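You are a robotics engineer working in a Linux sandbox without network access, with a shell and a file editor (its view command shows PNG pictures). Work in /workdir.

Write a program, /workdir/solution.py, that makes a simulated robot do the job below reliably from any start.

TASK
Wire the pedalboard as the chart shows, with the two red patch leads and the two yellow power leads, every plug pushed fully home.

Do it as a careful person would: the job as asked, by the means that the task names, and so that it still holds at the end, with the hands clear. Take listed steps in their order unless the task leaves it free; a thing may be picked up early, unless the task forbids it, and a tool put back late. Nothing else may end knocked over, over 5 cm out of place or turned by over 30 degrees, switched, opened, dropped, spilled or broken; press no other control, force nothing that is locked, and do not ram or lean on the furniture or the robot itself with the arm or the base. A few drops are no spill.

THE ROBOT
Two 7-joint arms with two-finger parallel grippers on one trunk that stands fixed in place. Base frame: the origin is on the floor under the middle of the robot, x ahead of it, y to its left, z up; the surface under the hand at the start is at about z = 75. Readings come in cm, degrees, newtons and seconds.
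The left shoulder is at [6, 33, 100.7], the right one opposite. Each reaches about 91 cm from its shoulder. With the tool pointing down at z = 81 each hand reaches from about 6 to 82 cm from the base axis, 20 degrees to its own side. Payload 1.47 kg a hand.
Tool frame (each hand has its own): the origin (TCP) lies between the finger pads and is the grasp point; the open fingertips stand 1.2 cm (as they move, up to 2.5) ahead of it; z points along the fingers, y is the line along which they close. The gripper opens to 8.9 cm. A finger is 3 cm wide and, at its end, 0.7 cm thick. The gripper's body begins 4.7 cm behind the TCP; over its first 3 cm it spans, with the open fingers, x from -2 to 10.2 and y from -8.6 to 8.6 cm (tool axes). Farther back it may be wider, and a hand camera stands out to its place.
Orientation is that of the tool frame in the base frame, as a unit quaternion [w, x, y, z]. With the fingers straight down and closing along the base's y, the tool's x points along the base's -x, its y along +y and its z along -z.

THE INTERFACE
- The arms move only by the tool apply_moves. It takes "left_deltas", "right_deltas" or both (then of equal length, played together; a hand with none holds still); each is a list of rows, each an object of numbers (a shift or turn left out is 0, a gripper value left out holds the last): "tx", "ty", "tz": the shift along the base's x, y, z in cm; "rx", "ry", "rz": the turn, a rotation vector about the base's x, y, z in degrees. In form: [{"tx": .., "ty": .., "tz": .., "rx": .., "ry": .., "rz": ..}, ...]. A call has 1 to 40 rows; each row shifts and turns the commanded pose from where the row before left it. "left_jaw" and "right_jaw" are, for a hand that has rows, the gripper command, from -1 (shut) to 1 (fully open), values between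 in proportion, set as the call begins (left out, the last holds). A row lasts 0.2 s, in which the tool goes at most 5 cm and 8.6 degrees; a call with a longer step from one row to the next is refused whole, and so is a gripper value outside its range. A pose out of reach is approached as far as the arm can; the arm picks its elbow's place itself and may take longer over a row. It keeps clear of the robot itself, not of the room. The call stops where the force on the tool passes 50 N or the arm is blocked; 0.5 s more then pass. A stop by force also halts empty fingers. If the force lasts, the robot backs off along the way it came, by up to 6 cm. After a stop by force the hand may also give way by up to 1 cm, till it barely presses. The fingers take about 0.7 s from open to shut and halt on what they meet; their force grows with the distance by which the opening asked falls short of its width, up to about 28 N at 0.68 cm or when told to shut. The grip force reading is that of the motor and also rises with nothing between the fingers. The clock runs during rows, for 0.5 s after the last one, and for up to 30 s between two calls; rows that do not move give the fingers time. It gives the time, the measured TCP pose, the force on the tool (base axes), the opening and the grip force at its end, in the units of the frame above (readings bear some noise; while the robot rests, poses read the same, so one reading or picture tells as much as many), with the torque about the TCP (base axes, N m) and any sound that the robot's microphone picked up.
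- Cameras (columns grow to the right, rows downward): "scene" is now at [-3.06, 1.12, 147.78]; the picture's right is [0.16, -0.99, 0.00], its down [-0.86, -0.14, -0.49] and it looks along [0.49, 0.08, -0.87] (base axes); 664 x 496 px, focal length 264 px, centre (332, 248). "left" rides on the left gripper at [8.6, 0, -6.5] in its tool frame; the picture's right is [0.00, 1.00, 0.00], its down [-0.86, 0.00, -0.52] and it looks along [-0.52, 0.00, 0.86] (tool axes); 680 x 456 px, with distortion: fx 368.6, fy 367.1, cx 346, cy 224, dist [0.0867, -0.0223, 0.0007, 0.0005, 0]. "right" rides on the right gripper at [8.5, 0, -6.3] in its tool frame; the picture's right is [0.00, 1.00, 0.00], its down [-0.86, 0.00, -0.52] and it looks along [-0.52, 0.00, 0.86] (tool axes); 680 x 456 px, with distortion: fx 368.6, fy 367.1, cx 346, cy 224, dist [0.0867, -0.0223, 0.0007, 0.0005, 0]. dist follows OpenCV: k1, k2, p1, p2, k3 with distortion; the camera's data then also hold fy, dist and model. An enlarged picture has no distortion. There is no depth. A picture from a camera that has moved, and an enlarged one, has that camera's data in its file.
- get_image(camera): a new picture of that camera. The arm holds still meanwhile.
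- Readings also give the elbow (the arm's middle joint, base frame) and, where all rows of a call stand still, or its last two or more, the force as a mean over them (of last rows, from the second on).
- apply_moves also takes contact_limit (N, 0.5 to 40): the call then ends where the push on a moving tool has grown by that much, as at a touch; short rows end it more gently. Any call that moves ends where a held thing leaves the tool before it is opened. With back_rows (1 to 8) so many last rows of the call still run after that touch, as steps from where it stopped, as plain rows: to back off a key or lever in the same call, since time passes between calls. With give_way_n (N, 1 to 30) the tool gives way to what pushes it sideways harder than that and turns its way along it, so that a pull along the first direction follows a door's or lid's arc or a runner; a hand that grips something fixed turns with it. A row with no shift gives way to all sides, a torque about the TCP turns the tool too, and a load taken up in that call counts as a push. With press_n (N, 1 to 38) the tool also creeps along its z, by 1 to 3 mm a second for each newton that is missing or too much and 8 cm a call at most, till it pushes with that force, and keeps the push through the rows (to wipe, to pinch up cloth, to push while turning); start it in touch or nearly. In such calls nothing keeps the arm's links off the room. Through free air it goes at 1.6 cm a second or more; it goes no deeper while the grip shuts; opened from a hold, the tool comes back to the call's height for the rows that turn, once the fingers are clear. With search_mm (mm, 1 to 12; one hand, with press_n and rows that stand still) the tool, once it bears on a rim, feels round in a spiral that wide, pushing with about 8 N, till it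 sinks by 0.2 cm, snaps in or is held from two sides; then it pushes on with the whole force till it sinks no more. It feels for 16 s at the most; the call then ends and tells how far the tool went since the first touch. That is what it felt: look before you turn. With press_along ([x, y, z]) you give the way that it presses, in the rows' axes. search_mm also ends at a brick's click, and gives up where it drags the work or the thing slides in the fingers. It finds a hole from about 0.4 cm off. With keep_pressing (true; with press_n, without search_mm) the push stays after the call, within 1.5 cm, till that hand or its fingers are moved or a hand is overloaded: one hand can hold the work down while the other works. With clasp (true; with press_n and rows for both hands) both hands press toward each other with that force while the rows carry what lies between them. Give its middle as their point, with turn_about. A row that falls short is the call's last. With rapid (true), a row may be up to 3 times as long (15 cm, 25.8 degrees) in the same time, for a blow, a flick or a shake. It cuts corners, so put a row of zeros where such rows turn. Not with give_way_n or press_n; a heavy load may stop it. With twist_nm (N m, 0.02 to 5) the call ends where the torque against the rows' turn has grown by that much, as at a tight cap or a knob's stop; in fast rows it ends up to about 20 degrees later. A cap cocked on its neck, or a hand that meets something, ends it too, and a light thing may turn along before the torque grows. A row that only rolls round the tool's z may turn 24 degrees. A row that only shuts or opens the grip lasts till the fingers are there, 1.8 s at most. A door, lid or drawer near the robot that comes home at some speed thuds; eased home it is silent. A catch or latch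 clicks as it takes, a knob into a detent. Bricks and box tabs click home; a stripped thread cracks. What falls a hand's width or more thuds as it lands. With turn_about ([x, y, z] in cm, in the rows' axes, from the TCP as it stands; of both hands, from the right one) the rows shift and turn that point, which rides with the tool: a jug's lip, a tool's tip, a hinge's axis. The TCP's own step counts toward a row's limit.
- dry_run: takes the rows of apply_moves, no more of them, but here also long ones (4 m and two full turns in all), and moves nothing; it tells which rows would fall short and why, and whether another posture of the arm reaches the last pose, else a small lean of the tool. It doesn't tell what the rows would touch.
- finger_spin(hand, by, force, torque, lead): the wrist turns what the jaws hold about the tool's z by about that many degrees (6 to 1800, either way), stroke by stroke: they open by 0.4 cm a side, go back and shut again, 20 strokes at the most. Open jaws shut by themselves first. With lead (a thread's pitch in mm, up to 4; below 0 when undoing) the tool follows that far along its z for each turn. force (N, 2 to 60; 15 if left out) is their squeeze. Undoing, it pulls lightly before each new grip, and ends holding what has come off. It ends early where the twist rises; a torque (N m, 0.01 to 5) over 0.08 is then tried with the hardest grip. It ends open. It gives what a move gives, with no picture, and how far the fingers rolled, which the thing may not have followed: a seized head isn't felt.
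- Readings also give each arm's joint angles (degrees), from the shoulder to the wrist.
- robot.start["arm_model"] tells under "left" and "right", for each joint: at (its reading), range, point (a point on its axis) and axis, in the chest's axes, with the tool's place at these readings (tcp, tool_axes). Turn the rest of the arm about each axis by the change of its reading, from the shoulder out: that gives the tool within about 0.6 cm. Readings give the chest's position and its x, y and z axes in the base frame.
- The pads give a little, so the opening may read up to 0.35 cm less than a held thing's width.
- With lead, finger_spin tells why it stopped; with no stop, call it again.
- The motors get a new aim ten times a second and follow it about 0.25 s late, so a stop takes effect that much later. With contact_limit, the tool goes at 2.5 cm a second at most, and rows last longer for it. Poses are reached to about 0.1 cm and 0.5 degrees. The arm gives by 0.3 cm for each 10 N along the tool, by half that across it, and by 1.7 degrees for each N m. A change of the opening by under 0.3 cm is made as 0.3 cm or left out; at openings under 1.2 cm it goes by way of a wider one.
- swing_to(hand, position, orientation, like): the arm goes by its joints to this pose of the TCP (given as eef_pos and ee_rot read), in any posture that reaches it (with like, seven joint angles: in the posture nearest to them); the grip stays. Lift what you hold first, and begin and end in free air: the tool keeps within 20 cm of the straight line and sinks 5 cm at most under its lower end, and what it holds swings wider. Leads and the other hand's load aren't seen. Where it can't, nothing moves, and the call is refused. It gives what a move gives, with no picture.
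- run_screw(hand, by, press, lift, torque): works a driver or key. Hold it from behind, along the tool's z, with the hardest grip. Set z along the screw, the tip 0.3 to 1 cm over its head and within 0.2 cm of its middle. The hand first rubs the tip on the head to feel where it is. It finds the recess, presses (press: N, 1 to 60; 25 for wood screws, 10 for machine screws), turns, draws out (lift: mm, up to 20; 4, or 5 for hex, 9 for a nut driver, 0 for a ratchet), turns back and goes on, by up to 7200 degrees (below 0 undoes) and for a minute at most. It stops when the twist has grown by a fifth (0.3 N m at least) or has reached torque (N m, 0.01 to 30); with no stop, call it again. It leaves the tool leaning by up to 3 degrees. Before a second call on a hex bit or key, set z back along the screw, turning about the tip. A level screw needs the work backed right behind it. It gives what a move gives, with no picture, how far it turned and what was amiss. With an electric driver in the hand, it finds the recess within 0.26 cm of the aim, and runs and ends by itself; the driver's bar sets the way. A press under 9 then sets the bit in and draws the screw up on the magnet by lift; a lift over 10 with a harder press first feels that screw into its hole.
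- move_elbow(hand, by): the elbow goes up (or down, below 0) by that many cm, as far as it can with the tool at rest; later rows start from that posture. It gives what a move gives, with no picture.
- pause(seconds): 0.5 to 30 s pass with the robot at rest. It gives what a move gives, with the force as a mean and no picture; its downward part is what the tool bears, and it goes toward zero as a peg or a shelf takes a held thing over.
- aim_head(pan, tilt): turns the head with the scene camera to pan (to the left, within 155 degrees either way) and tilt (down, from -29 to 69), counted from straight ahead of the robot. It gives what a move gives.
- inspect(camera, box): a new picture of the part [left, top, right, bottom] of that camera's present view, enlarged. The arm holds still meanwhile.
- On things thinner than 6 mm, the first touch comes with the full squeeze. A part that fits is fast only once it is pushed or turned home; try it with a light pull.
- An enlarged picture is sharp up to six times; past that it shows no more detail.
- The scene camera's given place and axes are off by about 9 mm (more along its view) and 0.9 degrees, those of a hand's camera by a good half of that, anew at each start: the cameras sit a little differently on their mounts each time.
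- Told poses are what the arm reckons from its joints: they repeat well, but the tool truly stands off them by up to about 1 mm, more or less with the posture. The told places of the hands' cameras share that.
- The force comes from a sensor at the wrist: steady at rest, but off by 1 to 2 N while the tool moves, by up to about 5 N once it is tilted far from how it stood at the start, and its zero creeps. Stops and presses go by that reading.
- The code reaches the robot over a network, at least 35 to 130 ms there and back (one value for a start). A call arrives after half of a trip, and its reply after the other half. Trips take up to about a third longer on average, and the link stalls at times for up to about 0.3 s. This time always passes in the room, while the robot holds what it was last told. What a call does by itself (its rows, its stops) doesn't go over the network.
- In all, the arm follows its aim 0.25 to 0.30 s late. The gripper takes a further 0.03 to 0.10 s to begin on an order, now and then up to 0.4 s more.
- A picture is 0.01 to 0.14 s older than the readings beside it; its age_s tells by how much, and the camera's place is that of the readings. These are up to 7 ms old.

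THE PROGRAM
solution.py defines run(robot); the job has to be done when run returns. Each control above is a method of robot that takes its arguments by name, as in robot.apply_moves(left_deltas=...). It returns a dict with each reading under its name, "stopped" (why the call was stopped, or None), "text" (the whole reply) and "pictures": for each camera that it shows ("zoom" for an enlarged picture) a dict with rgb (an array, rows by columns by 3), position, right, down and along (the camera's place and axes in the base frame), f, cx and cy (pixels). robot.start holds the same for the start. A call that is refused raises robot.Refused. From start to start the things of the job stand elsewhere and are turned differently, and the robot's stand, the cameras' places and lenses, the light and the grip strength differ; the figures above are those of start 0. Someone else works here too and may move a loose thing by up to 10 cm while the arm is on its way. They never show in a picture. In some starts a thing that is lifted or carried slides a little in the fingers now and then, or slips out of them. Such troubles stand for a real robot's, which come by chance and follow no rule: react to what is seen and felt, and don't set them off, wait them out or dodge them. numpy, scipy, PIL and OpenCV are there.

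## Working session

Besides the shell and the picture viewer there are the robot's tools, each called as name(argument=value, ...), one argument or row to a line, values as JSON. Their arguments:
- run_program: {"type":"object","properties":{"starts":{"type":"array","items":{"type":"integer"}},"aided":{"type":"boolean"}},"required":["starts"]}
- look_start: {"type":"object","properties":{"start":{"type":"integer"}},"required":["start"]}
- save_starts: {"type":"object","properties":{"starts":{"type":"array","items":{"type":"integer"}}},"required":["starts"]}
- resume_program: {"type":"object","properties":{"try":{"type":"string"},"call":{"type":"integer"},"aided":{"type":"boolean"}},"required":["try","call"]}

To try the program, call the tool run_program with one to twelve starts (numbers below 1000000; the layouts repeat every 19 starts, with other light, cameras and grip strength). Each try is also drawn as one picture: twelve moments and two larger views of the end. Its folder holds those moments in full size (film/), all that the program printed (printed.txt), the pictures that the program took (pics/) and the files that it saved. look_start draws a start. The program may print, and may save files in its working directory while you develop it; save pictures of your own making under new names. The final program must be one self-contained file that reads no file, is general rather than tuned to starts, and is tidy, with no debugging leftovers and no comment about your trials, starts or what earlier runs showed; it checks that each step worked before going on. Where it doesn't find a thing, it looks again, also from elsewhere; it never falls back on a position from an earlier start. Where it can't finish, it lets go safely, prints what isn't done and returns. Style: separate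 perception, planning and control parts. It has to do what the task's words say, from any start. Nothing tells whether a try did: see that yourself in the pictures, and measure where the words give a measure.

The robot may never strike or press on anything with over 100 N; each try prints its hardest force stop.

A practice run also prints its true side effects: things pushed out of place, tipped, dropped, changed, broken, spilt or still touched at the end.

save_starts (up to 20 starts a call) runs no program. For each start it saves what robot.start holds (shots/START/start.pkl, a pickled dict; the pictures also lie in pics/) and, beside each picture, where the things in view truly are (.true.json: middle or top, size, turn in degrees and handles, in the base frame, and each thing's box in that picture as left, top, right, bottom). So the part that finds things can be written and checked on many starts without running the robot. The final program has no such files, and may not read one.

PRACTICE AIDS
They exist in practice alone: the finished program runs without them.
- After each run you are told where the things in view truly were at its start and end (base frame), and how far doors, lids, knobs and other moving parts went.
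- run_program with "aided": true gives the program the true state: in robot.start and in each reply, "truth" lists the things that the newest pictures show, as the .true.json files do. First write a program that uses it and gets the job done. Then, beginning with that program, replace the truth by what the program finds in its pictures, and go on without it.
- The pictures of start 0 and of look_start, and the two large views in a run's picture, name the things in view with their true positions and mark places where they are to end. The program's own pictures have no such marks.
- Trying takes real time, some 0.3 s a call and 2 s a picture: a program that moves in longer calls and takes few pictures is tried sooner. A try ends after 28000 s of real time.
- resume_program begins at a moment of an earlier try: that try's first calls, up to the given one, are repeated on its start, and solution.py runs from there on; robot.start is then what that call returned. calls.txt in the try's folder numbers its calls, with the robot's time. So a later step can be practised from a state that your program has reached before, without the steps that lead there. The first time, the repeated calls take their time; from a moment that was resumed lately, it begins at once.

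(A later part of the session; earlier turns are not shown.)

```bash
cd /workdir && wc -l src/*.py && cat src/e_plan.py
```

```text
  231 src/a_geometry.py
  170 src/b_board.py
   60 src/c_chart.py
  349 src/d_leads.py
  573 src/e_plan.py
  536 src/f_control.py
 1919 total
# ======================================================================================
# Planning: which plug next, with which hand, and by which way
#
# The cables are springy and the plugs roll. A short red lead is wired one end after the other.
# A long yellow one would whip about, so it is drawn out and then held by both its plugs.
# ======================================================================================

SHOULDERS = {hand: np.array([6.0, 33.0 * SIDE[hand], 100.7]) for hand in HANDS}
EASY_YAW = {hand: -40.0 * SIDE[hand] for hand in HANDS}      # the middle of a wrist's range
PARKED = {hand: Pose(np.array([30.0, 48.0 * SIDE[hand], 108.0]), -70.0 * SIDE[hand])
          for hand in HANDS}
PARKED_JOINTS = [15.0, -47.0, -29.0, 130.0, -21.0, 92.0, -77.0]      # with the elbow drawn back
HOVER_HEIGHT = 13.5       # of the TCP: the fingertips pass over the knobs
CARRY_HEIGHT = 18.0       # of the TCP: a held lead's cable passes over the others
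LOW_TIPS = 0.1            # height of the fingertips in a grasp on the table
HIGH_TIPS = 0.45          # the same where they have to shut above a cable
STAND_OFF = 3.0           # between a plug's tip and its socket before it goes in
TRAIL = 28.0              # how far behind the carrying hand a long lead's far plug is dragged

# Points on the hand, with the fingers nearly shut: toward the camera, across, above the tips.
HAND_POINTS = np.array(
    [(x, side * y, h)
     for h, depth, y in ((0, 1.5, 2.1), (3, 1.6, 3.3), (5, 2.0, 4.3), (7.2, 2.0, 4.7))
     for x in (-depth, 0, depth) for side in (-1, -0.5, 0, 0.5, 1)]
    + [(x, y, 7.4) for x in (4, 6, 8, 10.3) for y in (-2.6, 0, 2.6)])


@dataclass
class Grasp:
    """A hand's pose on a lead's plug or, without one, on its cable; and the fingers' opening.

    A grasp is `backward` where the plug's tip points away from the hand's camera.
    """
    lead: Lead
    plug: Plug
    hand: str
    pose: Pose
    opening: float
    backward: bool
    cost: float


@dataclass
class Step:
    """Take hold of a lead, carry it along `way`, and put each hand's plug into its socket.

    Without sockets the way ends on the table; without a way the plug is only pushed on in its
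    socket. `spot` is where the way is to leave the lead's other plug.
    """
    grasp: Grasp
    way: list
    cost: float
    sockets: dict = None
    spot: np.ndarray = None


# ---- poses ----

def hover_pose(board, pose, height=HOVER_HEIGHT):
    return pose.at_height(board.table + height)


def grasp_pose(point, yaw, tips):
    """The pose with the fingers round a point and their tips at the level `tips`."""
    return Pose(np.r_[point[:2], tips + FINGER_REACH], yaw)


def grip_point(plug):
    return plug.at(plug.kind.barrel - GRIP_SETBACK)


def plug_in_hand(plug, pose):
    """A plug in the frame of the tool that has shut on it, centred between the pads."""
    neck, axis = (plug.neck - pose.position) @ pose.axes, plug.axis @ pose.axes
    return Plug(plug.kind, neck * [1, 0, 1], unit(axis * [1, 0, 1]))


def aimed_pose(board, hand, held, socket, distance=STAND_OFF):
    """The tool pose that points a held plug straight at a socket, its tip that far from it.

    At a far socket the hand leans toward its shoulder, which only rolls the plug.
    """
    facing, hole = np.sign(held.axis[0]), board.socket(socket)
    yaw = EASY_YAW[hand] + wrap(board.yaw + 90 * (1 - facing) - EASY_YAW[hand])
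    lean = -25.0 * facing * SIDE[hand] * ramp(gap(hole, SHOULDERS[hand]), 65, 75)
    pose = Pose(np.zeros(3), yaw, facing * np.degrees(np.arcsin(held.axis[2])), lean)
    return pose.shifted(hole - distance * board.inward - pose.place(held).tip)


def viewing_pose(target, yaw, tilt, distance):
    """The tool pose from which the hand's camera looks at a point from that distance."""
    axes = Pose(target, yaw, tilt).axes
    return Pose(target - axes @ (distance * CAMERA_AXES[2] + CAMERA), yaw, tilt)


def watching_pose(board, hand, socket):
    """The pose from which a hand sees a socket and the plug before it from the side."""
    side = SIDE[hand]
    pose = Pose(board.at(18.0, SOCKETS[socket][0] + 28.5 * side, SOCKET_HEIGHT + 19.0),
                board.yaw + 90 * side, -20.0)
    return pose.shifted(-pose.axes @ CAMERA)


def calibration_pose(board, hand, number):
    """One of six poses from which a hand's camera sees the sockets from different sides."""
    along, turn, tilt, distance = ((0, 0, -25, 30), (0, 0, -22, 19), (3, 45, -15, 20),
                                   (3, -15, -15, 20), (-5, 0, -2, 24), (0, 25, -30, 24))[number]
    side = SIDE[hand]
    middle = np.clip(10 * side - board.y / 2, -16, 16)
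    return viewing_pose(board.at(0, middle + along * side, SOCKET_HEIGHT),
                        board.yaw + (turn - 180) * side, tilt, distance)


def overview_pose(board, hand):
    """The pose from which a hand's camera sees the table before the board."""
    return viewing_pose(board.at(5.0, 11.0 * SIDE[hand]), board.yaw - 180 * SIDE[hand], 0.0, 48.0)


def way_between(board, start, goal):
    """Back from the board, up, across and down again."""
    back = start.shifted(-board.inward * max(0.0, 5.5 - board.local(start.position)[0]))
    return [back] + [hover_pose(board, pose, CARRY_HEIGHT) for pose in (back, goal)] + [goal]


# ---- what an arm can reach, and where the fingers have room ----

def reach_strain(hand, places):
    """How hard places are to reach with the fingers down: 0 at ease, 1 at about the limit."""
    distance = gap(places, SHOULDERS[hand])
    furthest = np.interp(places[..., 2], (85, 105, 120), (71, 64, 52))
    return np.maximum(np.maximum((distance - furthest + 14) / 14, (32 - distance) / 10), 0)


def strain(hand, pose):
    """How awkward a pose is for an arm and its wrist, on the same scale."""
    below_wrist = pose.position - 25.0 * pose.axes[:, 2] * [1, 1, 0]
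    return max(reach_strain(hand, below_wrist), (abs(pose.yaw - EASY_YAW[hand]) - 110) / 55)


def wrist_poses(point, yaw, tips):
    """The hands and poses in reach that lay the fingers along a line, also the other way round."""
    for hand, halves in itertools.product(HANDS, range(-2, 3)):
        pose = grasp_pose(point, wrap(yaw) + 180.0 * halves, tips)
        if strain(hand, pose) < 1.2:
            yield hand, pose, halves % 2 == 1


def board_clearance(survey, pose):
    """Least distance between a hand that stands on the table and the board with its plugs."""
    points = (pose.position - UP * FINGER_REACH + HAND_POINTS[:, :1] * heading(pose.yaw)
              + HAND_POINTS[:, 1:2] * heading(pose.yaw + 90) + HAND_POINTS[:, 2:] * UP)
    u, v, h = survey.board.local(points).T
    least = np.maximum(u - 0.3, abs(v) - BOARD_HALF_LENGTH).min()
    for name in survey.proud:
        place, kind = SOCKETS[name]
        outside = [u - kind.barrel - kind.boot, abs(v - place) - kind.radius,
                   h - SOCKET_HEIGHT - kind.radius]
        least = min(least, np.max(outside, axis=0).min())
    return least


def lead_chain(lead):
    """Points along a whole lead, from tip to tip, with their radii."""
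    kind = lead.kind
    along = np.arange(-kind.boot, kind.barrel + kind.shaft, 0.4)
    radii = np.where((along < 0) | (along > kind.barrel), kind.shaft_radius, kind.radius)
    ends = [np.c_[plug.at(along), radii] for plug in lead.plugs]
    cable = np.c_[lead.cable, np.full(len(lead.cable), kind.cable_radius)]
    return np.concatenate([end[::-1] for end in ends[:1]] + [cable] + ends[1:])


def clutter(survey, without=None, near=None, spare=0.0):
    """Points on all leads, with their radii; left out are a lead, or its part round a point.

    The height of a cable in the air isn't seen, so it counts twice along the line of sight.
    """
    parts, table = [np.zeros((0, 4))], survey.board.table
    for lead in survey.leads:
        chain = lead_chain(lead)
        if lead is without:
            if near is None:
                continue
            run = np.r_[0, np.cumsum(gap(chain[1:], chain[:-1]))]
            nearest = np.linalg.norm(chain[:, :3] - near, axis=1).argmin()
            chain = chain[abs(run - run[nearest]) > spare]
        aloft = chain[(chain[:, 2] > table + 0.4) & (chain[:, 3] < 0.25)]
        higher = np.minimum(aloft[:, 2:3] + 3, table + SOCKET_HEIGHT)
        parts += [chain, np.c_[survey.view.onto(aloft[:, :3], higher), aloft[:, 3]]]
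    return np.concatenate(parts)


def loose_plugs(survey, without):
    """The middles of the plugs that lie on the table, but for those of one lead."""
    return np.reshape([grip_point(plug) for lead in survey.leads if lead is not without
                       for plug in lead.plugs if not plug.socket], (-1, 3))


def nearest_gap(places, things):
    return np.min(gap(places[..., None, :], things), axis=-1, initial=9.0)


def finger_room(things, point, yaw, opening, tips):
    """Least distance between things and the patch that the fingers come down on and sweep."""
    things = things[things[:, 2] + things[:, 3] > tips]
    offsets = things[:, :3] - point
    along = abs(offsets @ heading(yaw)) - FINGER_HALF_WIDTH
    across = abs(offsets @ heading(yaw + 90)) - opening / 2 - FINGER_THICKNESS
    outside = np.hypot(np.maximum(along, 0), np.maximum(across, 0))
    return np.min(outside + np.minimum(np.maximum(along, across), 0) - things[:, 3], initial=5.0)


def ground_cost(survey, things, places):
    """What it costs to have a plug lie at each of these places: 0 in the clear."""
    u, v, _ = survey.board.local(places).T
    room, brink = nearest_gap(places, things), survey.table.look_up(survey.table.inland, places)
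    return (8 * ramp(room, 5.0, 1.5) + ramp(room, 9.0, 5.0) + 8 * ramp(brink, 5.0, 2.0)
            + ramp(u, 13, 9) + 12 * ramp(u, 8, 4) + 12 * ramp(abs(v), 27, 33))


def open_ground(survey, things):
    """Places before the board, and the cost of having a plug at each."""
    places = survey.board.at(*(grid.ravel() for grid in np.mgrid[10:25.0, -26:26.0]))
    return places, ground_cost(survey, things, places)


# ---- grasps ----

def table_grasps(survey, lead, plug, point, yaw):
    """The ways to put the fingers round a plug or a cable that lies on the table along `yaw`.

    In a tight place a finger comes down close beside it, and may roll a neighbour aside a little.
    """
    radius = lead.kind.radius if plug else 0.25
    things = clutter(survey, lead, point, lead.kind.shaft + GRIP_SETBACK + 0.5 if plug else 2.4)
    things, fits = things[gap(things, point) < 5], []
    heights = (LOW_TIPS, min(HIGH_TIPS, radius - 0.11)) if plug else (LOW_TIPS,)
    for height, left, right in itertools.product(heights, (0.7, 0.4, 0.15), (0.7, 0.4, 0.15)):
        middle = point + (left - right) / 2 * heading(yaw + 90)
        tips, opening = survey.board.table + height, 2 * radius + left + right
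        room = finger_room(things, middle, yaw, opening, tips)
        cost = (2 * ramp(room, 1.0, 0.2) + 6 * ramp(room, 0.2, -0.2) + 2 * (height > LOW_TIPS)
                + ramp(np.array([left, right]), 0.7, 0.15) ** 2 @ (1.5, 1.5))
        fits += [(cost, middle, tips, opening)] * bool(room > -0.2)
    if not fits:
        return []
    cost, middle, tips, opening = min(fits, key=lambda fit: fit[0])
    grasps = []
    for hand, pose, backward in wrist_poses(middle, yaw, tips):
        margin = board_clearance(survey, pose)
        if margin > 0.4:
            extra = 2 * ramp(margin, 1.5, 0.4) + 3 * strain(hand, pose) ** 2
            grasps.append(Grasp(lead, plug, hand, pose, opening, backward, cost + extra))
    return grasps


def plug_grasps(survey, lead, plug):
    """The ways to take a plug by its barrel, on the table or in its socket."""
    kind, point, yaw = plug.kind, grip_point(plug), yaw_of(plug.axis)
    if not plug.socket:
        return table_grasps(survey, lead, plug, point, yaw)
    things = clutter(survey, lead, point, kind.shaft + GRIP_SETBACK + 0.5)
    tips, opening = point[2] - kind.radius - 0.2, 2 * kind.radius + 1.0
    cost = 6 * ramp(finger_room(things, point, yaw, opening, tips), 0.3, -0.5)
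    return [Grasp(lead, plug, hand, pose, opening, backward, cost + 3 * strain(hand, pose) ** 2)
            for hand, pose, backward in wrist_poses(point, yaw, tips)]


def cable_grasps(survey, lead, plug, furthest):
    """The best way for each hand to take a cable on the table, up to that far behind a plug."""
    cable, best = lead.cable_from(plug), {}
    for index in range(4, min(len(cable) - 2, int(2 * furthest)), 2):
        yaw = yaw_of(cable[index - 2] - cable[index + 2])
        for grasp in table_grasps(survey, lead, None, cable[index], yaw):
            grasp.cost += 5 + 0.1 * index
            key = (grasp.hand, grasp.backward, index // 8)
            best[key] = min(best.get(key, grasp), grasp, key=lambda each: each.cost)
    return [] if plug.socket else list(best.values())


def start_pose(board, grasp):
    """Where a hand's way begins: on the table, or before the socket that it has drawn a plug from."""
    way_out = bool(grasp.plug.socket) * (STAND_OFF + grasp.plug.kind.shaft)
    return grasp.pose.shifted(-way_out * board.inward)


# ---- steps that wire a lead ----

def winding(lead, plug):
    """How far a lead turns in all, from its other end to this plug's tip (left is positive)."""
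    path = np.r_[lead.cable_from(plug)[::-1], [plug.tip]]
    return wrap(np.diff(yaw_of(np.diff(path, axis=0)))).sum()


def aimings(survey, lead, plug, socket):
    """The grasps that can bring a plug before a socket, each with the pose there and a cost."""
    for grasp in plug_grasps(survey, lead, plug):
        aimed = aimed_pose(survey.board, grasp.hand, plug_in_hand(plug, grasp.pose), socket)
        effort = strain(grasp.hand, aimed.shifted(survey.board.inward * (STAND_OFF + 2)))
        if effort < 1.3:
            yield grasp, aimed, (grasp.cost + 3 * grasp.backward + 3 * effort ** 2
                                 + 0.1 * abs(aimed.lean) + gap(plug.neck, aimed.position) / 15)


def finishes(survey, lead, plug, socket):
    """The ways to put in the loose plug of a lead whose other end is in."""
    for grasp, aimed, cost in aimings(survey, lead, plug, socket):
        twisted = abs(winding(lead, plug) + aimed.yaw - grasp.pose.yaw) > 360
        way = way_between(survey.board, grasp.pose, aimed)
        yield Step(grasp, way, cost + 3 * twisted, {grasp.hand: socket})


def landing_cost(survey, lead, socket, curl):
    """How bad the place is that a short lead's free plug swings to when the other one goes in.

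    `curl` is the side to which the cable then bends away from the socket.
    """
    board, things, place = survey.board, clutter(survey, lead), SOCKETS[socket][0]
    rests = [board.at(12.4 + u, place + 13.6 * curl + v) for u in (-1, 0, 1) for v in (-1, 0, 1)]
    room = np.array([[finger_room(things, rest, board.yaw + 72 * curl, 2.4, board.table + tips)
                      for tips in (LOW_TIPS, HIGH_TIPS)] for rest in rests])
    return ramp(room, 0.4, -0.6).mean(0) @ (6, 12)


def layings(survey, lead, plug, socket, mate):
    """The ways to begin a short lead: hang it up, let its free plug down aside, and plug it in."""
    board, turning, costs = survey.board, winding(lead, plug), {}
    for curl in (1, -1):
        crossed = curl * (SOCKETS[mate][0] - SOCKETS[socket][0]) < 0
        costs[curl] = (landing_cost(survey, lead, socket, curl) + 2.5 * crossed
                       + 12 * ramp(curl * turning, 0, -120))
    for (grasp, aimed, cost), curl in itertools.product(aimings(survey, lead, plug, socket), costs):
        spot = board.at(12.0, SOCKETS[socket][0] + 19 * curl)
        top = replace(aimed, position=spot + 9.0 * board.inward + 32.5 * UP)
        way = [hover_pose(board, start_pose(board, grasp), 24.0), top, top.shifted(-4 * UP),
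               aimed.shifted(3 * UP), aimed]
        yield Step(grasp, way, cost + costs[curl] + 3 * strain(grasp.hand, top) ** 2,
                   {grasp.hand: socket}, spot)


def lifted_pose(board, pose):
    return replace(hover_pose(board, pose, CARRY_HEIGHT), tilt=0.0, lean=0.0)


def drawing_out(survey, lead, hand, start, far, trail):
    """How a hand can draw a long lead out till its far plug lies clear for the other hand.

    `far` is where that plug lies now; it is dragged along once the hand is `trail` from it.
    Gives the way from `start`, the spot that the plug ends at, and the cost.
    """
    board, side, loose = survey.board, SIDE[hand], loose_plugs(survey, lead)
    u, v = (grid.ravel() for grid in np.mgrid[8:27:2.0, -48:49:2.0])
    ends, spots, brush = board.at(u, v, CARRY_HEIGHT), np.tile(far, (len(u), 1)), np.zeros(len(u))
    for share in np.linspace(0.0, 1.0, 14):
        pull = (start.position + share * (ends - start.position) - spots) * [1, 1, 0]
        drag = np.maximum(np.linalg.norm(pull, axis=1) - trail, 0)
        spots = spots + drag[:, None] * unit(pull)
        brush = np.maximum(brush, (drag > 0.5) * ramp(nearest_gap(spots, loose), 4.0, 1.5))
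    costs = (ground_cost(survey, clutter(survey, lead), spots) + 0.08 * gap(spots, far) + 5 * brush
             + 0.6 * (trail - gap(spots, ends))
             + 10 * ramp(side * (v - board.local(spots)[:, 1]), 0.85 * trail, 15)
             + 3 * reach_strain(hand, ends) ** 2 + 3 * reach_strain(OTHER[hand], spots) ** 2)
    best = costs.argmin()
    way = [lifted_pose(board, start), Pose(ends[best], board.yaw + 60 * side)]
    return way, spots[best], costs[best]


def hanging_up(survey, lead, hand, start, tried=()):
    """How a hand can hang a long lead up and lay its far plug down clear for the other hand.

    `tried` are places where that plug was no good. Gives the way, the spot and the cost.
    """
    board, side = survey.board, SIDE[hand]
    yaw = board.yaw + 70 * side
    spots, costs = open_ground(survey, clutter(survey, lead))
    arc = np.array([out * heading(yaw) + up * UP
                    for out, up in ((7, 43), (15, 38), (23, 29), (TRAIL, CARRY_HEIGHT))])
    costs += (3 * reach_strain(hand, spots[:, None] + arc).max(1) ** 2
              + 3 * reach_strain(OTHER[hand], spots) ** 2
              + 6 * ramp(abs(side * board.local(spots)[:, 1] - 4), 10, 20)
              + 8 * ramp(nearest_gap(spots, np.reshape(tried, (-1, 3))), 7.0, 3.0))
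    spot = spots[costs.argmin()]
    return [lifted_pose(board, start)] + [Pose(spot + step, yaw) for step in arc], spot, costs.min()


def two_handed(survey, lead, plug, link):
    """The ways to begin a long lead at this plug's end, for both hands to wire it together.

    It is drawn out only where that opens its bend and leaves the far plug pointing away.
    """
    board, ends = survey.board, [other for other in lead.plugs if other is not plug]
    sockets = dict(zip(HANDS, sorted(link, key=lambda name: -SOCKETS[name][0])))
    for grasp in plug_grasps(survey, lead, plug) + cable_grasps(survey, lead, plug, 9.0):
        if grasp.backward:
            continue
        hand, start = grasp.hand, start_pose(board, grasp)
        way, spot, cost = hanging_up(survey, lead, hand, start)
        yield Step(grasp, way, grasp.cost + cost + 6, sockets, spot)
        for end in ends:
            trail = TRAIL - gap(grasp.pose.position, grip_point(plug))
            way, spot, cost = drawing_out(survey, lead, hand, start, grip_point(end), trail)
            if (abs(winding(lead, plug) + way[-1].yaw - start.yaw) < 130
                    and end.axis @ unit(way[-1].position - end.neck) < 0.2):
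                yield Step(grasp, way, grasp.cost + cost, sockets, spot)


def far_end(survey, spot, others):
    """The yellow lead and plug seen at about `spot` that aren't of the `others`; else two Nones."""
    strangers = [plug for lead in others for plug in lead.plugs]
    seen = [(gap(grip_point(plug), spot) + 8 * (len(lead.plugs) - 1), lead, plug)
            for lead in survey.leads if lead.kind is POWER and not lead.sockets
            for plug in lead.plugs if not any(same_plug(plug, other) for other in strangers)]
    distance, lead, plug = min(seen, key=lambda entry: entry[0], default=(np.inf, None, None))
    return (lead, plug) if distance < 20 else (None, None)


def second_grasps(survey, lead, plug, hand, partner):
    """A hand's grasps on a plug that keep well to its side of the other hand's pose, best first."""
    board = survey.board
    apart = SIDE[hand] * (board.local(plug.neck) - board.local(partner.position))[1]
    grasps = [replace(grasp, cost=grasp.cost + 3 * grasp.backward)
              for grasp in plug_grasps(survey, lead, plug)
              if grasp.hand == hand and apart > 14 + 7 * grasp.backward]
    return sorted(grasps, key=lambda grasp: grasp.cost)


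def span(link):
    return abs(SOCKETS[link[0]][0] - SOCKETS[link[1]][0])


def loop_ground(board, link):
    """Points of the table that a link's lead will hang over."""
    (left, kind), (right, _) = SOCKETS[link[0]], SOCKETS[link[1]]
    reach = 4 + np.sqrt(kind.cable ** 2 - span(link) ** 2) / 2
    return board.at(*np.meshgrid(np.arange(4, reach), np.linspace(left, right, 20))).reshape(-1, 3)


def open_links(survey, links):
    """The links that no lead makes yet."""
    return [link for link in links
            if not any(set(lead.sockets) == set(link) for lead in survey.leads)]


def wait_cost(link, todo):
    """Short links come first, so that the long leads come to lie on top; above all the red."""
    return sum(16.0 if SOCKETS[other[0]][1] is JACK else 3.0
               for other in todo if span(other) < span(link) - 1)


def haul_cost(survey, lead, link, todo):
    """What it costs in carrying to give that link to this lead rather than to the other one."""
    def haul(lead, link):
        return gap(lead.cable.mean(0), sum(map(survey.board.socket, link)) / 2) ** 2 / 100

    costs = [haul(lead, link) + haul(other, second) - haul(lead, second) - haul(other, link)
             for other in survey.leads if other is not lead and other.kind is lead.kind
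             for second in todo if second != link and SOCKETS[second[0]][1] is lead.kind]
    return np.clip(max(costs, default=0.0), 0, 8)


def wiring_steps(survey, todo):
    """Steps that finish a lead, begin one, or begin a begun one anew, each with an extra cost."""
    begun = any(len(lead.sockets) == 1 for lead in survey.leads)
    for lead, link in itertools.product(survey.leads, todo):
        if (SOCKETS[link[0]][1] is not lead.kind or len(lead.sockets) == 2
                or any(name in survey.proud and name not in lead.sockets for name in link)):
            continue
        covered = nearest_gap(loose_plugs(survey, lead), loop_ground(survey.board, link))
        choice = (wait_cost(link, todo) + haul_cost(survey, lead, link, todo)
                  + 5 * ramp(covered, 2.5, 0.5).sum())
        for plug in lead.plugs:
            extra = choice + (9 if plug.socket else 25 * begun)
            if lead.sockets and not plug.socket:
                extra, steps = 0, [step for socket, mate in (link, link[::-1]) if mate in lead.sockets
                                   for step in finishes(survey, lead, plug, socket)]
            elif lead.kind is POWER:
                steps = two_handed(survey, lead, plug, link)
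            else:
                steps = [*layings(survey, lead, plug, *link), *layings(survey, lead, plug, *link[::-1])]
            yield from ((step, extra) for step in steps)


# ---- steps that clear the way ----

def shifts(survey, lead, reserved):
    """The ways to lift an end of a loose lead to where it lies clear, also of `reserved` points."""
    lift = UP * (7.0 if survey.proud else 3.5)
    for plug in lead.plugs:
        origin = grip_point(plug)
        behind = clutter(survey, lead, origin, lead.kind.cable / 2)[:, :3]
        places, costs = open_ground(survey, np.r_[behind, reserved])
        moves, length = (places - origin) * [1, 1, 0], gap(places, origin)
        costs += 0.25 * length + 20 * ramp(length, 4, 2) + 0.15 * np.maximum(-moves @ plug.axis, 0)
        for grasp in (plug_grasps(survey, lead, plug)
                      + cable_grasps(survey, lead, plug, lead.kind.cable / 2)):
            end = grasp.pose.shifted(moves[costs.argmin()])
            if board_clearance(survey, end) > 1:
                drop = UP * (0.15 if grasp.plug else 0.6)
                way = [grasp.pose.shifted(lift), end.shifted(lift), end.shifted(drop)]
                yield Step(grasp, way, costs.min() + grasp.cost + 3 * strain(grasp.hand, end) ** 2)


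def blocked_plugs(survey, lead):
    """The red plugs on the table that can't be taken only because this lead lies in the way."""
    without = replace(survey, leads=[other for other in survey.leads if other is not lead])
    return [plug for other in without.leads if other.kind is JACK for plug in other.plugs
            if not any(plug_grasps(survey, other, end) for end in other.plugs if not end.socket)
            and not plug.socket and plug_grasps(without, other, plug)]


def clearing_steps(survey, todo):
    """Steps that shift a loose lead which can't be taken, will be buried, or is in the way."""
    board = survey.board
    begun = any(len(lead.sockets) == 1 for lead in survey.leads)
    loops = np.reshape([loop_ground(board, link) for link in todo if SOCKETS[link[0]][1] is JACK],
                       (-1, 3))
    for lead in survey.leads:
        if lead.sockets or not any(SOCKETS[link[0]][1] is lead.kind for link in todo):
            continue
        waiting, blocked = lead.kind is POWER and len(loops) > 0, blocked_plugs(survey, lead)
        if waiting and all(nearest_gap(grip_point(plug), loops) < 3.5 for plug in lead.plugs):
            extra = -6 + 18 * begun
        elif lead.kind is JACK and not any(plug_grasps(survey, lead, plug) for plug in lead.plugs):
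            extra = 4 + 14 * begun
        elif blocked:
            extra = 10
        else:
            extra = 22 + 14 * begun
        reserved = np.reshape([grip_point(plug) for plug in blocked], (-1, 3))
        if waiting:
            reserved = np.r_[reserved, loops, board.at(13.0, np.arange(-18, 28.0))]
        yield from ((step, extra) for step in shifts(survey, lead, reserved))


def touching_pose(survey):
    """A hand and a pose with its fingertips on the barest part of the table."""
    places, _ = open_ground(survey, clutter(survey))
    brink = survey.table.look_up(survey.table.inland, places)
    place = places[np.minimum(nearest_gap(places, clutter(survey)), brink).argmax()]
    hand = min(HANDS, key=lambda hand: reach_strain(hand, place))
    return hand, grasp_pose(place, PARKED[hand].yaw, survey.board.table)


def resting_way(survey, lead, pose):
    """The way on which a hand lays the plug that it holds on clear table close by."""
    places, costs = open_ground(survey, clutter(survey, lead))
    place = places[(costs + 0.4 * gap(places, pose.position)).argmin()]
    return way_between(survey.board, pose, grasp_pose(place, pose.yaw, survey.board.table + 0.4))


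# ---- the choice ----

def repeat_cost(step, old):
    """What a step costs on top for being like one that has been taken and has led back here."""
    new_pose, old_pose = step.grasp.pose, old.grasp.pose
    same_place = gap(new_pose.position, old_pose.position) < 1.5
    same_hold = step.grasp.hand == old.grasp.hand and abs(new_pose.yaw - old_pose.yaw) < 30
    if step.spot is not None and step.grasp.plug.socket:
        return 3 * (old.spot is not None and gap(step.spot, old.spot) < 5) + same_place * same_hold
    return 3 * same_place * (1 + same_hold) + 2 * (not step.sockets and not old.sockets)


def next_steps(survey, links, unseated, taken):
    """All steps that may help now, best first; `unseated` are sockets whose plugs aren't home."""
    todo = open_links(survey, links)
    options = [(Step(grasp, [], grasp.cost, {grasp.hand: plug.socket}), -20)
               for lead in survey.leads for plug in lead.plugs if plug.socket in unseated
               for grasp in plug_grasps(survey, lead, plug)]
    options += [*wiring_steps(survey, todo), *clearing_steps(survey, todo)]
    steps = [replace(step, cost=step.cost + extra + sum(repeat_cost(step, old) for old in taken))
             for step, extra in options]
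    return sorted(steps, key=lambda step: step.cost)
```

```bash
cd /workdir && cat src/f_control.py
```

```text
# ======================================================================================
# Control: the arms, the cameras and the steps of the job
# ======================================================================================

MOST_STEPS = 26           # the job takes six where nothing is in the way
BACK_OFF = 0.08           # by which fingertips rise off what they have touched


class Trouble(Exception):
    """A step didn't go as planned; the job goes on from a fresh look at the table."""


class Arms:
    """Moves the two hands and keeps their last readings."""

    def __init__(self, robot):
        self.robot = robot
        self.reading = robot.start
        self.troubles = (Trouble, robot.Refused)

    def pose(self, hand):
        w, x, y, z = self.reading[f"{hand}_ee_rot"]
        turn = Rotation.from_quat([x, y, z, w]) * Rotation.from_euler("x", 180, degrees=True)
        yaw, lean, tilt = turn.as_euler("ZXY", degrees=True)
        return Pose(np.array(self.reading[f"{hand}_eef_pos"], float),
                    EASY_YAW[hand] + wrap(yaw - EASY_YAW[hand]), -tilt, lean)

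    def force(self, hand):
        return np.array(self.reading[f"{hand}_contact_force"], float)

    def width(self, hand):
        return self.reading[f"{hand}_gripper_width"]

    def rows(self, ways, shift, turn):
        """Rows that take each hand through its poses, in step, each within `shift` and `turn`."""
        paths = np.array([[np.r_[pose.position, pose.yaw, pose.tilt, pose.lean]
                           for pose in (self.pose(hand), *way)] for hand, way in ways.items()])
        legs = np.diff(paths, axis=1)
        counts = np.maximum(np.linalg.norm(legs[..., :3], axis=-1) / shift,
                            abs(legs[..., 3:]).sum(-1) / turn).max(0).astype(int) + 1
        rows = {}
        for hand, path in zip(ways, paths):
            stops = [np.linspace(a, b, n, endpoint=False) for a, b, n in zip(path, path[1:], counts)]
            poses = [Pose(stop[:3], *stop[3:]) for stop in np.concatenate(stops + [path[[-1, -1]]])]
            rows[hand] = [self.row(b.position - a.position,
                                   Rotation.from_matrix(b.axes @ a.axes.T).as_rotvec(degrees=True))
                          for a, b in zip(poses, poses[1:])]
        return rows

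    @staticmethod
    def row(shift=(0, 0, 0), spin=(0, 0, 0)):
        return dict(zip(("tx", "ty", "tz", "rx", "ry", "rz"), map(float, np.r_[shift, spin])))

    def play(self, rows, **options):
        """Run each hand's rows; a stop on the way is trouble."""
        for first in range(0, max(map(len, rows.values())), 40):
            self.reading = self.robot.apply_moves(
                **{f"{hand}_deltas": each[first:first + 40] for hand, each in rows.items()},
                **options)
            if self.reading["stopped"]:
                raise Trouble(self.reading["stopped"])

    def move(self, hand, *poses, speed=20.0, **options):
        self.play(self.rows({hand: poses}, speed / 5, 8.0), **options)

    def nudge(self, hand, shift):
        self.play({hand: [self.row(shift)]})

    def settle(self, hand, pose, **options):
        """Go to a pose and work off what the arm falls short of it."""
        for _ in range(4):
            self.move(hand, pose, speed=10.0, **options)
            now = self.pose(hand)
            miss = np.linalg.norm(now.position - pose.position)
            if miss < 0.07 and abs(now.yaw - pose.yaw) < 0.7:
                return
        if miss > 0.3:
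            raise Trouble(f"{hand} hand doesn't reach its place")

    def carry(self, ways):
        """Move slowly, stopping at a tug, and check that the fingers still hold what they held."""
        widths = {hand: self.width(hand) for hand in ways}
        self.play(self.rows(ways, 2.0, 8.0), contact_limit=8)
        if any(self.width(hand) < 0.7 * width for hand, width in widths.items()):
            raise Trouble("a hand has lost its hold")

    def search(self, hand, direction):
        """Feel round for a hole with the tip of what the hand holds."""
        self.reading = self.robot.apply_moves(
            **{f"{hand}_deltas": [self.row()] * 2}, press_n=9, search_mm=8,
            press_along=[float(c) for c in direction])

    def set_fingers(self, hand, width):
        jaw = float(np.clip(2 * width / 8.9 - 1, -1, 1))
        self.play({hand: [self.row()] * 3}, **{f"{hand}_jaw": jaw})

    def reaches(self, hand, poses):
        rows = self.rows({hand: poses}, 20.0, 60.0)[hand]
        try:
            return "every row is in reach" in self.robot.dry_run(**{f"{hand}_deltas": rows})["text"]
        except self.robot.Refused:
            return False

    def park(self, hand):
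        """Take an empty hand up and out of the head's view, the arm always in the same posture."""
        now = self.pose(hand)
        if np.linalg.norm(now.position - PARKED[hand].position) > 1:
            self.move(hand, now.at_height(max(now.position[2], TABLE_Z + 18)), PARKED[hand])
        if abs(np.subtract(self.reading[f"{hand}_joint angles"], PARKED_JOINTS)).max() > 36:
            self.reading = self.robot.swing_to(
                hand=hand, position=list(self.reading[f"{hand}_eef_pos"]),
                orientation=list(self.reading[f"{hand}_ee_rot"]), like=PARKED_JOINTS)


class Eyes:
    """Takes the pictures and keeps what they have shown of the board and the cameras' mounts."""

    def __init__(self, arms):
        self.arms, self.robot = arms, arms.robot
        self.mounts = {camera: NO_MOUNT for camera in HANDS + ("scene",)}
        self.head = self.board = None

    def look(self, camera):
        picture = self.robot.get_image(camera=camera)["pictures"][camera]
        if camera == "scene":
            self.head = picture
        return View(picture, self.mounts[camera])

    def lens(self, camera):
        """The geometry of a camera where it stands now."""
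        if camera == "scene":
            return View(self.head, self.mounts[camera])
        pose = self.arms.pose(camera)
        right, down, along = CAMERA_AXES @ pose.axes.T
        return View(dict(self.robot.start["pictures"][camera], right=right, down=down, along=along,
                         position=pose.position + pose.axes @ CAMERA), self.mounts[camera])

    def zoom(self, camera, points):
        """An enlarged view of the part of a camera's picture that holds the points."""
        reply = self.robot.inspect(camera=camera, box=self.lens(camera).box(points))
        return View(reply["pictures"]["zoom"], self.mounts[camera])

    def zoom_on(self, camera, u_range, v_range, h_range):
        return self.zoom(camera, self.board.at(*np.meshgrid(u_range, v_range, h_range)))

    def front_views(self):
        return [self.zoom_on("scene", (-7, 9), v_range, (4, 8)) for v_range in ((-28, 4), (-4, 28))]

    def table_views(self, camera):
        return [self.zoom_on(camera, (-1, 30), (v - 15, v + 15), (0, 6)) for v in (0, 24, -24)]

    def seek_board(self):
        """The board's rough pose; the head turns where the board isn't in view."""
        for aim in (None, None, (0, 55), (25, 55), (-25, 55), (0, 42), (0, 66)):
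            if aim:
                self.arms.reading = self.robot.aim_head(pan=aim[0], tilt=aim[1])
            board = find_board(self.look("scene"))
            if board:
                return board
        raise Trouble("the pedalboard isn't in view")

    def read_chart(self):
        for u_range, v_range in (((-36, -20), (-30, 30)), ((-46, -12), (-42, 42))):
            links = read_chart(self.zoom_on("scene", u_range, v_range, (2, 27)).rgb)
            if links:
                return links
        raise Trouble("the chart can't be read")

    def picture_sockets(self):
        """Pictures of the sockets by each camera, those of the hands from many sides."""
        pictures = {"scene": [view.picture for view in self.front_views()]}
        self.board = fit_sockets(pictures["scene"], self.board, NO_MOUNT, (3, 3, 0, 3),
                                 (0, 0, 1.5, 0, 0, 1), (7, 0.6)).board
        for hand in HANDS:
            pictures[hand] = []
            for number in range(6):
                self.arms.move(hand, calibration_pose(self.board, hand, number))
                pictures[hand].append(self.look(hand).picture)
                if number == 0:
                    self.board = first_fit(pictures[hand][0], self.board)
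            self.arms.park(hand)
        pictures["scene"] += [view.picture for view in self.front_views()]
        return pictures

    def calibrate(self, pictures, table_play):
        rig = fit_rig(pictures, self.board, table_play)
        if not rig:
            raise Trouble("the cameras don't agree on the sockets")
        self.board, self.mounts = rig

    def track_board(self, views, slacks=(0.6,)):
        """Bring the board's pose up to date; False where too few sockets show near their places."""
        fit = fit_sockets([view.picture for view in views], self.board, self.mounts["scene"],
                          (0.3, 0.3, 0, 0.5), np.zeros(6), slacks)
        if fit.support >= 2 and fit.board.moved_from(self.board) > 0.06:
            self.board = fit.board
        return fit.support >= 2

    def survey(self, known):
        """Survey the table from the head, and follow the board however far it has gone."""
        views = self.table_views("scene")
        if not self.track_board(views):
            self.board = replace(self.seek_board(), table=self.board.table)
            views = self.table_views("scene")
            if not self.track_board(views, (1.0, 0.6)) and not self.track_board(views, (4, 0.6)):
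                raise Trouble("the sockets aren't in view")
        return survey_table(views, self.board, known)

    def glance(self, camera, known):
        """Survey the table with any camera, the board taken to stand where it stood."""
        return survey_table(self.table_views(camera), self.board, known)

    def held_plug(self, hand, expected, socket):
        """How a plug lies in the fingers before its socket, as the other hand's camera sees it."""
        pose, board = self.arms.pose(hand), self.board
        plug, hole = pose.place(expected), board.socket(socket)
        around = [plug.tip + plug.axis, plug.at(-2.4), plug.neck + UP, plug.neck - UP,
                  hole + UP + board.inward, hole - UP - board.inward]
        view = self.zoom(OTHER[hand], np.array(around))
        pixel = find_sockets(view, board, 0.5).get(socket)
        if pixel is None:
            if not self.track_board(self.front_views()):
                raise Trouble("the board isn't where it was seen")
            pixel = view.project(hole)
        seen, strength = held_plug(view, pixel - view.project(hole), pose, expected)
        return seen if strength > 0.25 else expected


class Hands:
    """Takes plugs, puts them into sockets and lets them go."""

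    def __init__(self, arms, eyes):
        self.arms, self.eyes = arms, eyes
        self.held = {}           # for each hand at work, its plug in the tool's frame, or None
        self.snapped = set()     # the sockets whose plugs snapped home or had a second push
        self.missed = []         # the plugs that a close look didn't show

    def holds(self, hand):
        plug = self.held.get(hand)
        return plug is not None and self.arms.width(hand) > 1.4 * plug.kind.radius

    def come_down(self, hand, pose, slack):
        """Lower open fingers to a pose; a touch within `slack` above it will do as well."""
        arms = self.arms
        arms.move(hand, pose.shifted(7.0 * UP))
        arms.settle(hand, pose.shifted(2.0 * UP), contact_limit=8)
        try:
            arms.move(hand, pose, speed=0.8, contact_limit=6)
        except Trouble:
            if arms.pose(hand).position[2] > pose.position[2] + slack:
                raise
            arms.move(hand, arms.pose(hand).shifted(BACK_OFF * UP))

    def feel_table(self, hand, pose):
        """The table's height, by a touch of the fingertips at about that pose."""
        self.held[hand] = None
        try:
            self.arms.set_fingers(hand, 2.4)
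            self.come_down(hand, pose.shifted(-0.8 * UP), 1.6)
            return self.arms.pose(hand).position[2] - FINGER_REACH - BACK_OFF
        finally:
            self.let_go(hand)

    def look_closely(self, hand, plug):
        """A plug as the hand above it sees it. Missed a second time, it counts as hidden."""
        seen = close_look(self.eyes.look(hand), self.eyes.board, plug)
        if not seen and not any(same_plug(plug, old) for old in self.missed):
            self.missed.append(plug)
            raise Trouble("the plug isn't where it was seen")
        return seen or plug

    def take(self, grasp):
        """Shut the fingers on a plug or a cable."""
        arms, hand, kind = self.arms, grasp.hand, grasp.lead.kind
        plug, pose = grasp.plug, grasp.pose
        self.held[hand] = None
        arms.set_fingers(hand, grasp.opening)
        arms.move(hand, hover_pose(self.eyes.board, pose))
        if plug and not plug.socket:
            plug = self.look_closely(hand, plug)
            pose = Pose(pose.position + (grip_point(plug) - grip_point(grasp.plug)) * [1, 1, 0],
                        pose.yaw + wrap(yaw_of(plug.axis) - yaw_of(grasp.plug.axis)))
        overlap = plug.neck[2] - pose.position[2] + FINGER_REACH if plug else 0.0
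        self.come_down(hand, pose, max(0.15, overlap - 0.15))
        pose = arms.pose(hand)
        arms.set_fingers(hand, 0.0)
        width, play = (2 * kind.radius, 0.15) if plug else (2 * kind.cable_radius, 0.25)
        if abs(arms.width(hand) - width) > play:
            raise Trouble(f"the fingers shut to {arms.width(hand)} cm")
        self.held[hand] = plug and plug_in_hand(plug, pose)

    def depth(self, hand, socket):
        """How far the tip of the held plug is inside a socket."""
        board, plug = self.eyes.board, self.arms.pose(hand).place(self.held[hand])
        return (plug.tip - board.socket(socket)) @ board.inward

    def push_home(self, hand, socket):
        """Feed a plug in, giving way to side loads; False where it doesn't get in."""
        arms, plug, inward = self.arms, self.held[hand], self.eyes.board.inward
        deepest = min(plug.kind.shaft + 0.5, abs(plug.tip[0]) - FINGER_HALF_WIDTH - 0.05)
        self.snapped.discard(socket)
        arms.play({hand: [arms.row()] * 2})
        zero, searched = arms.force(hand), False
        for _ in range(50):
            load, depth = arms.force(hand) - zero, self.depth(hand, socket)
            push = -load @ inward
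            if "snap" in arms.reading["text"]:
                self.snapped.add(socket)
            if socket in self.snapped or push > 24 or depth > deepest:
                break
            if push > 7 and depth < 0.3:
                if searched:
                    break
                searched = True
                arms.search(hand, inward)
                continue
            feed = 0.15 if push > 12 or (push > 3 and depth < 0.4) else 0.3
            arms.nudge(hand, feed * inward + 0.04 * (load + push * inward))
        arms.nudge(hand, 0.04 * (arms.force(hand) - zero))
        return socket in self.snapped or (depth > 0.6 * plug.kind.shaft and push < 24)

    def unplug(self, hand, socket):
        """Draw a plug out of its socket, giving up where the board follows it."""
        arms, inward = self.arms, self.eyes.board.inward
        zero = arms.force(hand)
        self.snapped.discard(socket)
        for _ in range(30):
            load, depth = arms.force(hand) - zero, self.depth(hand, socket)
            pull = load @ inward
            if depth < -0.5:
                break
            if pull > 28 or (pull > 9 and depth < SOCKETS[socket][1].shaft - 1.2):
                arms.nudge(hand, 0.06 * load)
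                raise Trouble(f"the plug doesn't come out of {socket}")
            arms.nudge(hand, -0.3 * inward + 0.04 * (load - pull * inward))
        arms.carry({hand: [arms.pose(hand).shifted(-(STAND_OFF + depth) * inward)]})

    def bring(self, hand, socket):
        """Carry a plug to its socket; the other hand keeps up if it holds the lead too."""
        arms, board = self.arms, self.eyes.board
        goals = {hand: aimed_pose(board, hand, self.held[hand], socket)}
        if self.holds(OTHER[hand]):
            goals[OTHER[hand]] = watching_pose(board, OTHER[hand], socket)
        arms.carry({each: way_between(board, arms.pose(each), goal)
                    for each, goal in goals.items()})

    def plug_in(self, hand, socket):
        """From before a socket: see how the plug lies in the fingers, aim it and push it home."""
        arms, eyes = self.arms, self.eyes
        if OTHER[hand] not in self.held:
            with suppress(Trouble):
                arms.move(OTHER[hand], watching_pose(eyes.board, OTHER[hand], socket))
        for _ in range(3):
            plug = self.held[hand] = eyes.held_plug(hand, self.held[hand], socket)
            free_length = abs(plug.tip[0]) - FINGER_HALF_WIDTH
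            if abs(plug.axis[2]) > 0.4 or free_length < 0.7 * plug.kind.shaft:
                raise Trouble("the plug has slid too far in the fingers")
            arms.settle(hand, aimed_pose(eyes.board, hand, plug, socket, 0.6), contact_limit=6)
            if self.push_home(hand, socket):
                return
            arms.move(hand, aimed_pose(eyes.board, hand, plug, socket), speed=4.0)
        raise Trouble(f"the plug doesn't go into {socket}")

    def let_go(self, hand):
        """Open the fingers, draw them up gently, out of the cables, and park the hand."""
        arms = self.arms
        del self.held[hand]
        for opening, rise in ((max(arms.width(hand), 1.0) + 1.0, 3.5), (4.5, 6.0)):
            with suppress(*arms.troubles):
                arms.set_fingers(hand, opening)
                pose = arms.pose(hand)
                arms.move(hand, pose.shifted(-rise * pose.axes[:, 2]), contact_limit=8)
        with suppress(*arms.troubles):
            arms.park(hand)


class Job:
    """Surveys the table, picks the next step and carries it out, till the wiring is done."""

    def __init__(self, robot):
        self.arms = Arms(robot)
        self.eyes = Eyes(self.arms)
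        self.hands = Hands(self.arms, self.eyes)
        self.troubles = self.arms.troubles
        self.links = None
        self.known = []          # the leads as last seen or handled
        self.taken = []          # the steps so far

    def prepare(self):
        """Read the chart, and measure the board, the table and the cameras' mounts."""
        eyes = self.eyes
        self.park()
        eyes.board = eyes.seek_board()
        links = eyes.read_chart()
        pictures = eyes.picture_sockets()
        eyes.calibrate(pictures, 0.5)
        table = self.hands.feel_table(*touching_pose(eyes.glance("scene", [])))
        eyes.board = replace(eyes.board, table=table)
        eyes.calibrate(pictures, 0.01)
        self.links = links

    def park(self):
        for hand in sorted(HANDS, key=lambda hand: -self.arms.pose(hand).position[2]):
            with suppress(*self.troubles):
                self.arms.park(hand)

    def feasible(self, grasp, way=()):
        poses = [hover_pose(self.eyes.board, grasp.pose), grasp.pose, *way]
        return self.arms.reaches(grasp.hand, poses)

    def take_both_ends(self, step, others):
        """Have the free hand take the far plug of a lead that the other one has drawn out.

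        A hand that has only the cable then lets go, and takes its own plug in the same way.
        """
        arms, hands, hand, spot, tried = self.arms, self.hands, step.grasp.hand, step.spot, []
        for patience in (5, 7, 9, 12, 15, 20):
            survey = self.eyes.glance("scene", others)
            lead, plug = far_end(survey, spot, others)
            grasps = second_grasps(survey, lead, plug, OTHER[hand], arms.pose(hand)) if plug else []
            grasp = next((g for g in grasps if g.cost < patience and self.feasible(g)), None)
            if grasp:
                try:
                    hands.take(grasp)
                except self.troubles:
                    hands.let_go(grasp.hand)
                    continue
                if hands.holds(hand):
                    return
                with suppress(Trouble):
                    arms.carry({hand: [hover_pose(survey.board, arms.pose(hand), 6.0)]})
                hands.let_go(hand)
                hand = grasp.hand
            else:
                tried.append(grip_point(plug) if plug else spot)
            way, spot, _ = hanging_up(survey, lead, hand, arms.pose(hand), tried)
            arms.carry({hand: way})

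    def wire(self, step, wired):
        """Put a step's plugs into their sockets, and add each one that is in to the lead `wired`."""
        hands, first = self.hands, step.grasp.hand
        self.arms.carry({first: step.way})
        if len(step.sockets) == 2:
            with suppress(*self.troubles):
                self.take_both_ends(step, [lead for lead in self.known if lead is not wired])
        for hand in HANDS * len(step.sockets):
            for empty in [each for each in hands.held if not hands.holds(each)]:
                hands.let_go(empty)
            if hand in hands.held:
                with suppress(*self.troubles):
                    if len(step.sockets) == 2:
                        hands.bring(hand, step.sockets[hand])
                    hands.plug_in(hand, step.sockets[hand])
                    wired.plugs.append(plug_in_socket(self.eyes.board, step.sockets[hand]))
                    hands.let_go(hand)

    def put_down(self, survey, lead):
        """Lay the plugs that are still held on clear table, one hand after the other."""
        for hand in list(self.hands.held):
            if self.hands.holds(hand):
                with suppress(*self.troubles):
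                    self.arms.carry({hand: resting_way(survey, lead, self.arms.pose(hand))})
            self.hands.let_go(hand)

    def carry_out(self, survey, step):
        hands, grasp = self.hands, step.grasp
        hand, lead, plug = grasp.hand, grasp.lead, grasp.plug
        hands.take(grasp)
        if not step.sockets:
            self.arms.carry({hand: step.way})
        elif not step.way:
            hands.push_home(hand, plug.socket)
            hands.snapped.add(plug.socket)
        else:
            if plug.socket:
                hands.unplug(hand, plug.socket)
            wired = Lead(lead.kind, [end for end in lead.plugs if end.socket and end is not plug], None)
            self.known = [other for other in self.known if other is not lead] + [wired]
            try:
                self.wire(step, wired)
            finally:
                self.put_down(survey, lead)

    def unseated(self, survey):
        """The sockets whose plugs stand out, or neither snapped nor show that they are home."""
        return [name for name, by in survey.proud.items()
                if (by is not None and by > 0.35)
                or (name not in self.hands.snapped and (by is None or by > 0.15))]

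    def look_round(self):
        """Survey the table from the head and, while plugs are missing, from the hands too."""
        survey = self.eyes.survey(self.known)
        for hand in HANDS:
            if survey.missing:
                with suppress(*self.troubles):
                    self.arms.move(hand, overview_pose(survey.board, hand))
                    survey = min(survey, self.eyes.glance(hand, self.known),
                                 key=lambda each: each.missing)
                self.park()
        self.known = survey.leads
        return survey

    def advance(self, survey):
        """Take the best step that the arms can make; False where there is none."""
        steps = next_steps(survey, self.links, self.unseated(survey), self.taken)
        step = next((step for step in steps[:40] if self.feasible(step.grasp, step.way)), None)
        if step:
            self.taken.append(step)
            with suppress(*self.troubles):
                self.carry_out(survey, step)
            for hand in list(self.hands.held):
                self.hands.let_go(hand)
        return step is not None

    def work(self):
        """Do the job, and give what is left undone."""
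        undone, idle = ["the board and its chart weren't made out"], 0
        while idle < 4:
            idle += 1
            with suppress(*self.troubles):
                if not self.links:
                    self.prepare()
                survey = self.look_round()
                undone = [f"no lead joins {a} and {b}" for a, b in open_links(survey, self.links)]
                undone += [f"the plug in {name} isn't fully home" for name in self.unseated(survey)]
                if not undone or len(self.taken) == MOST_STEPS:
                    break
                if self.advance(survey):
                    idle = 0
            self.park()
        return undone


def run(robot):
    for item in Job(robot).work():
        print("Not done:", item)
```

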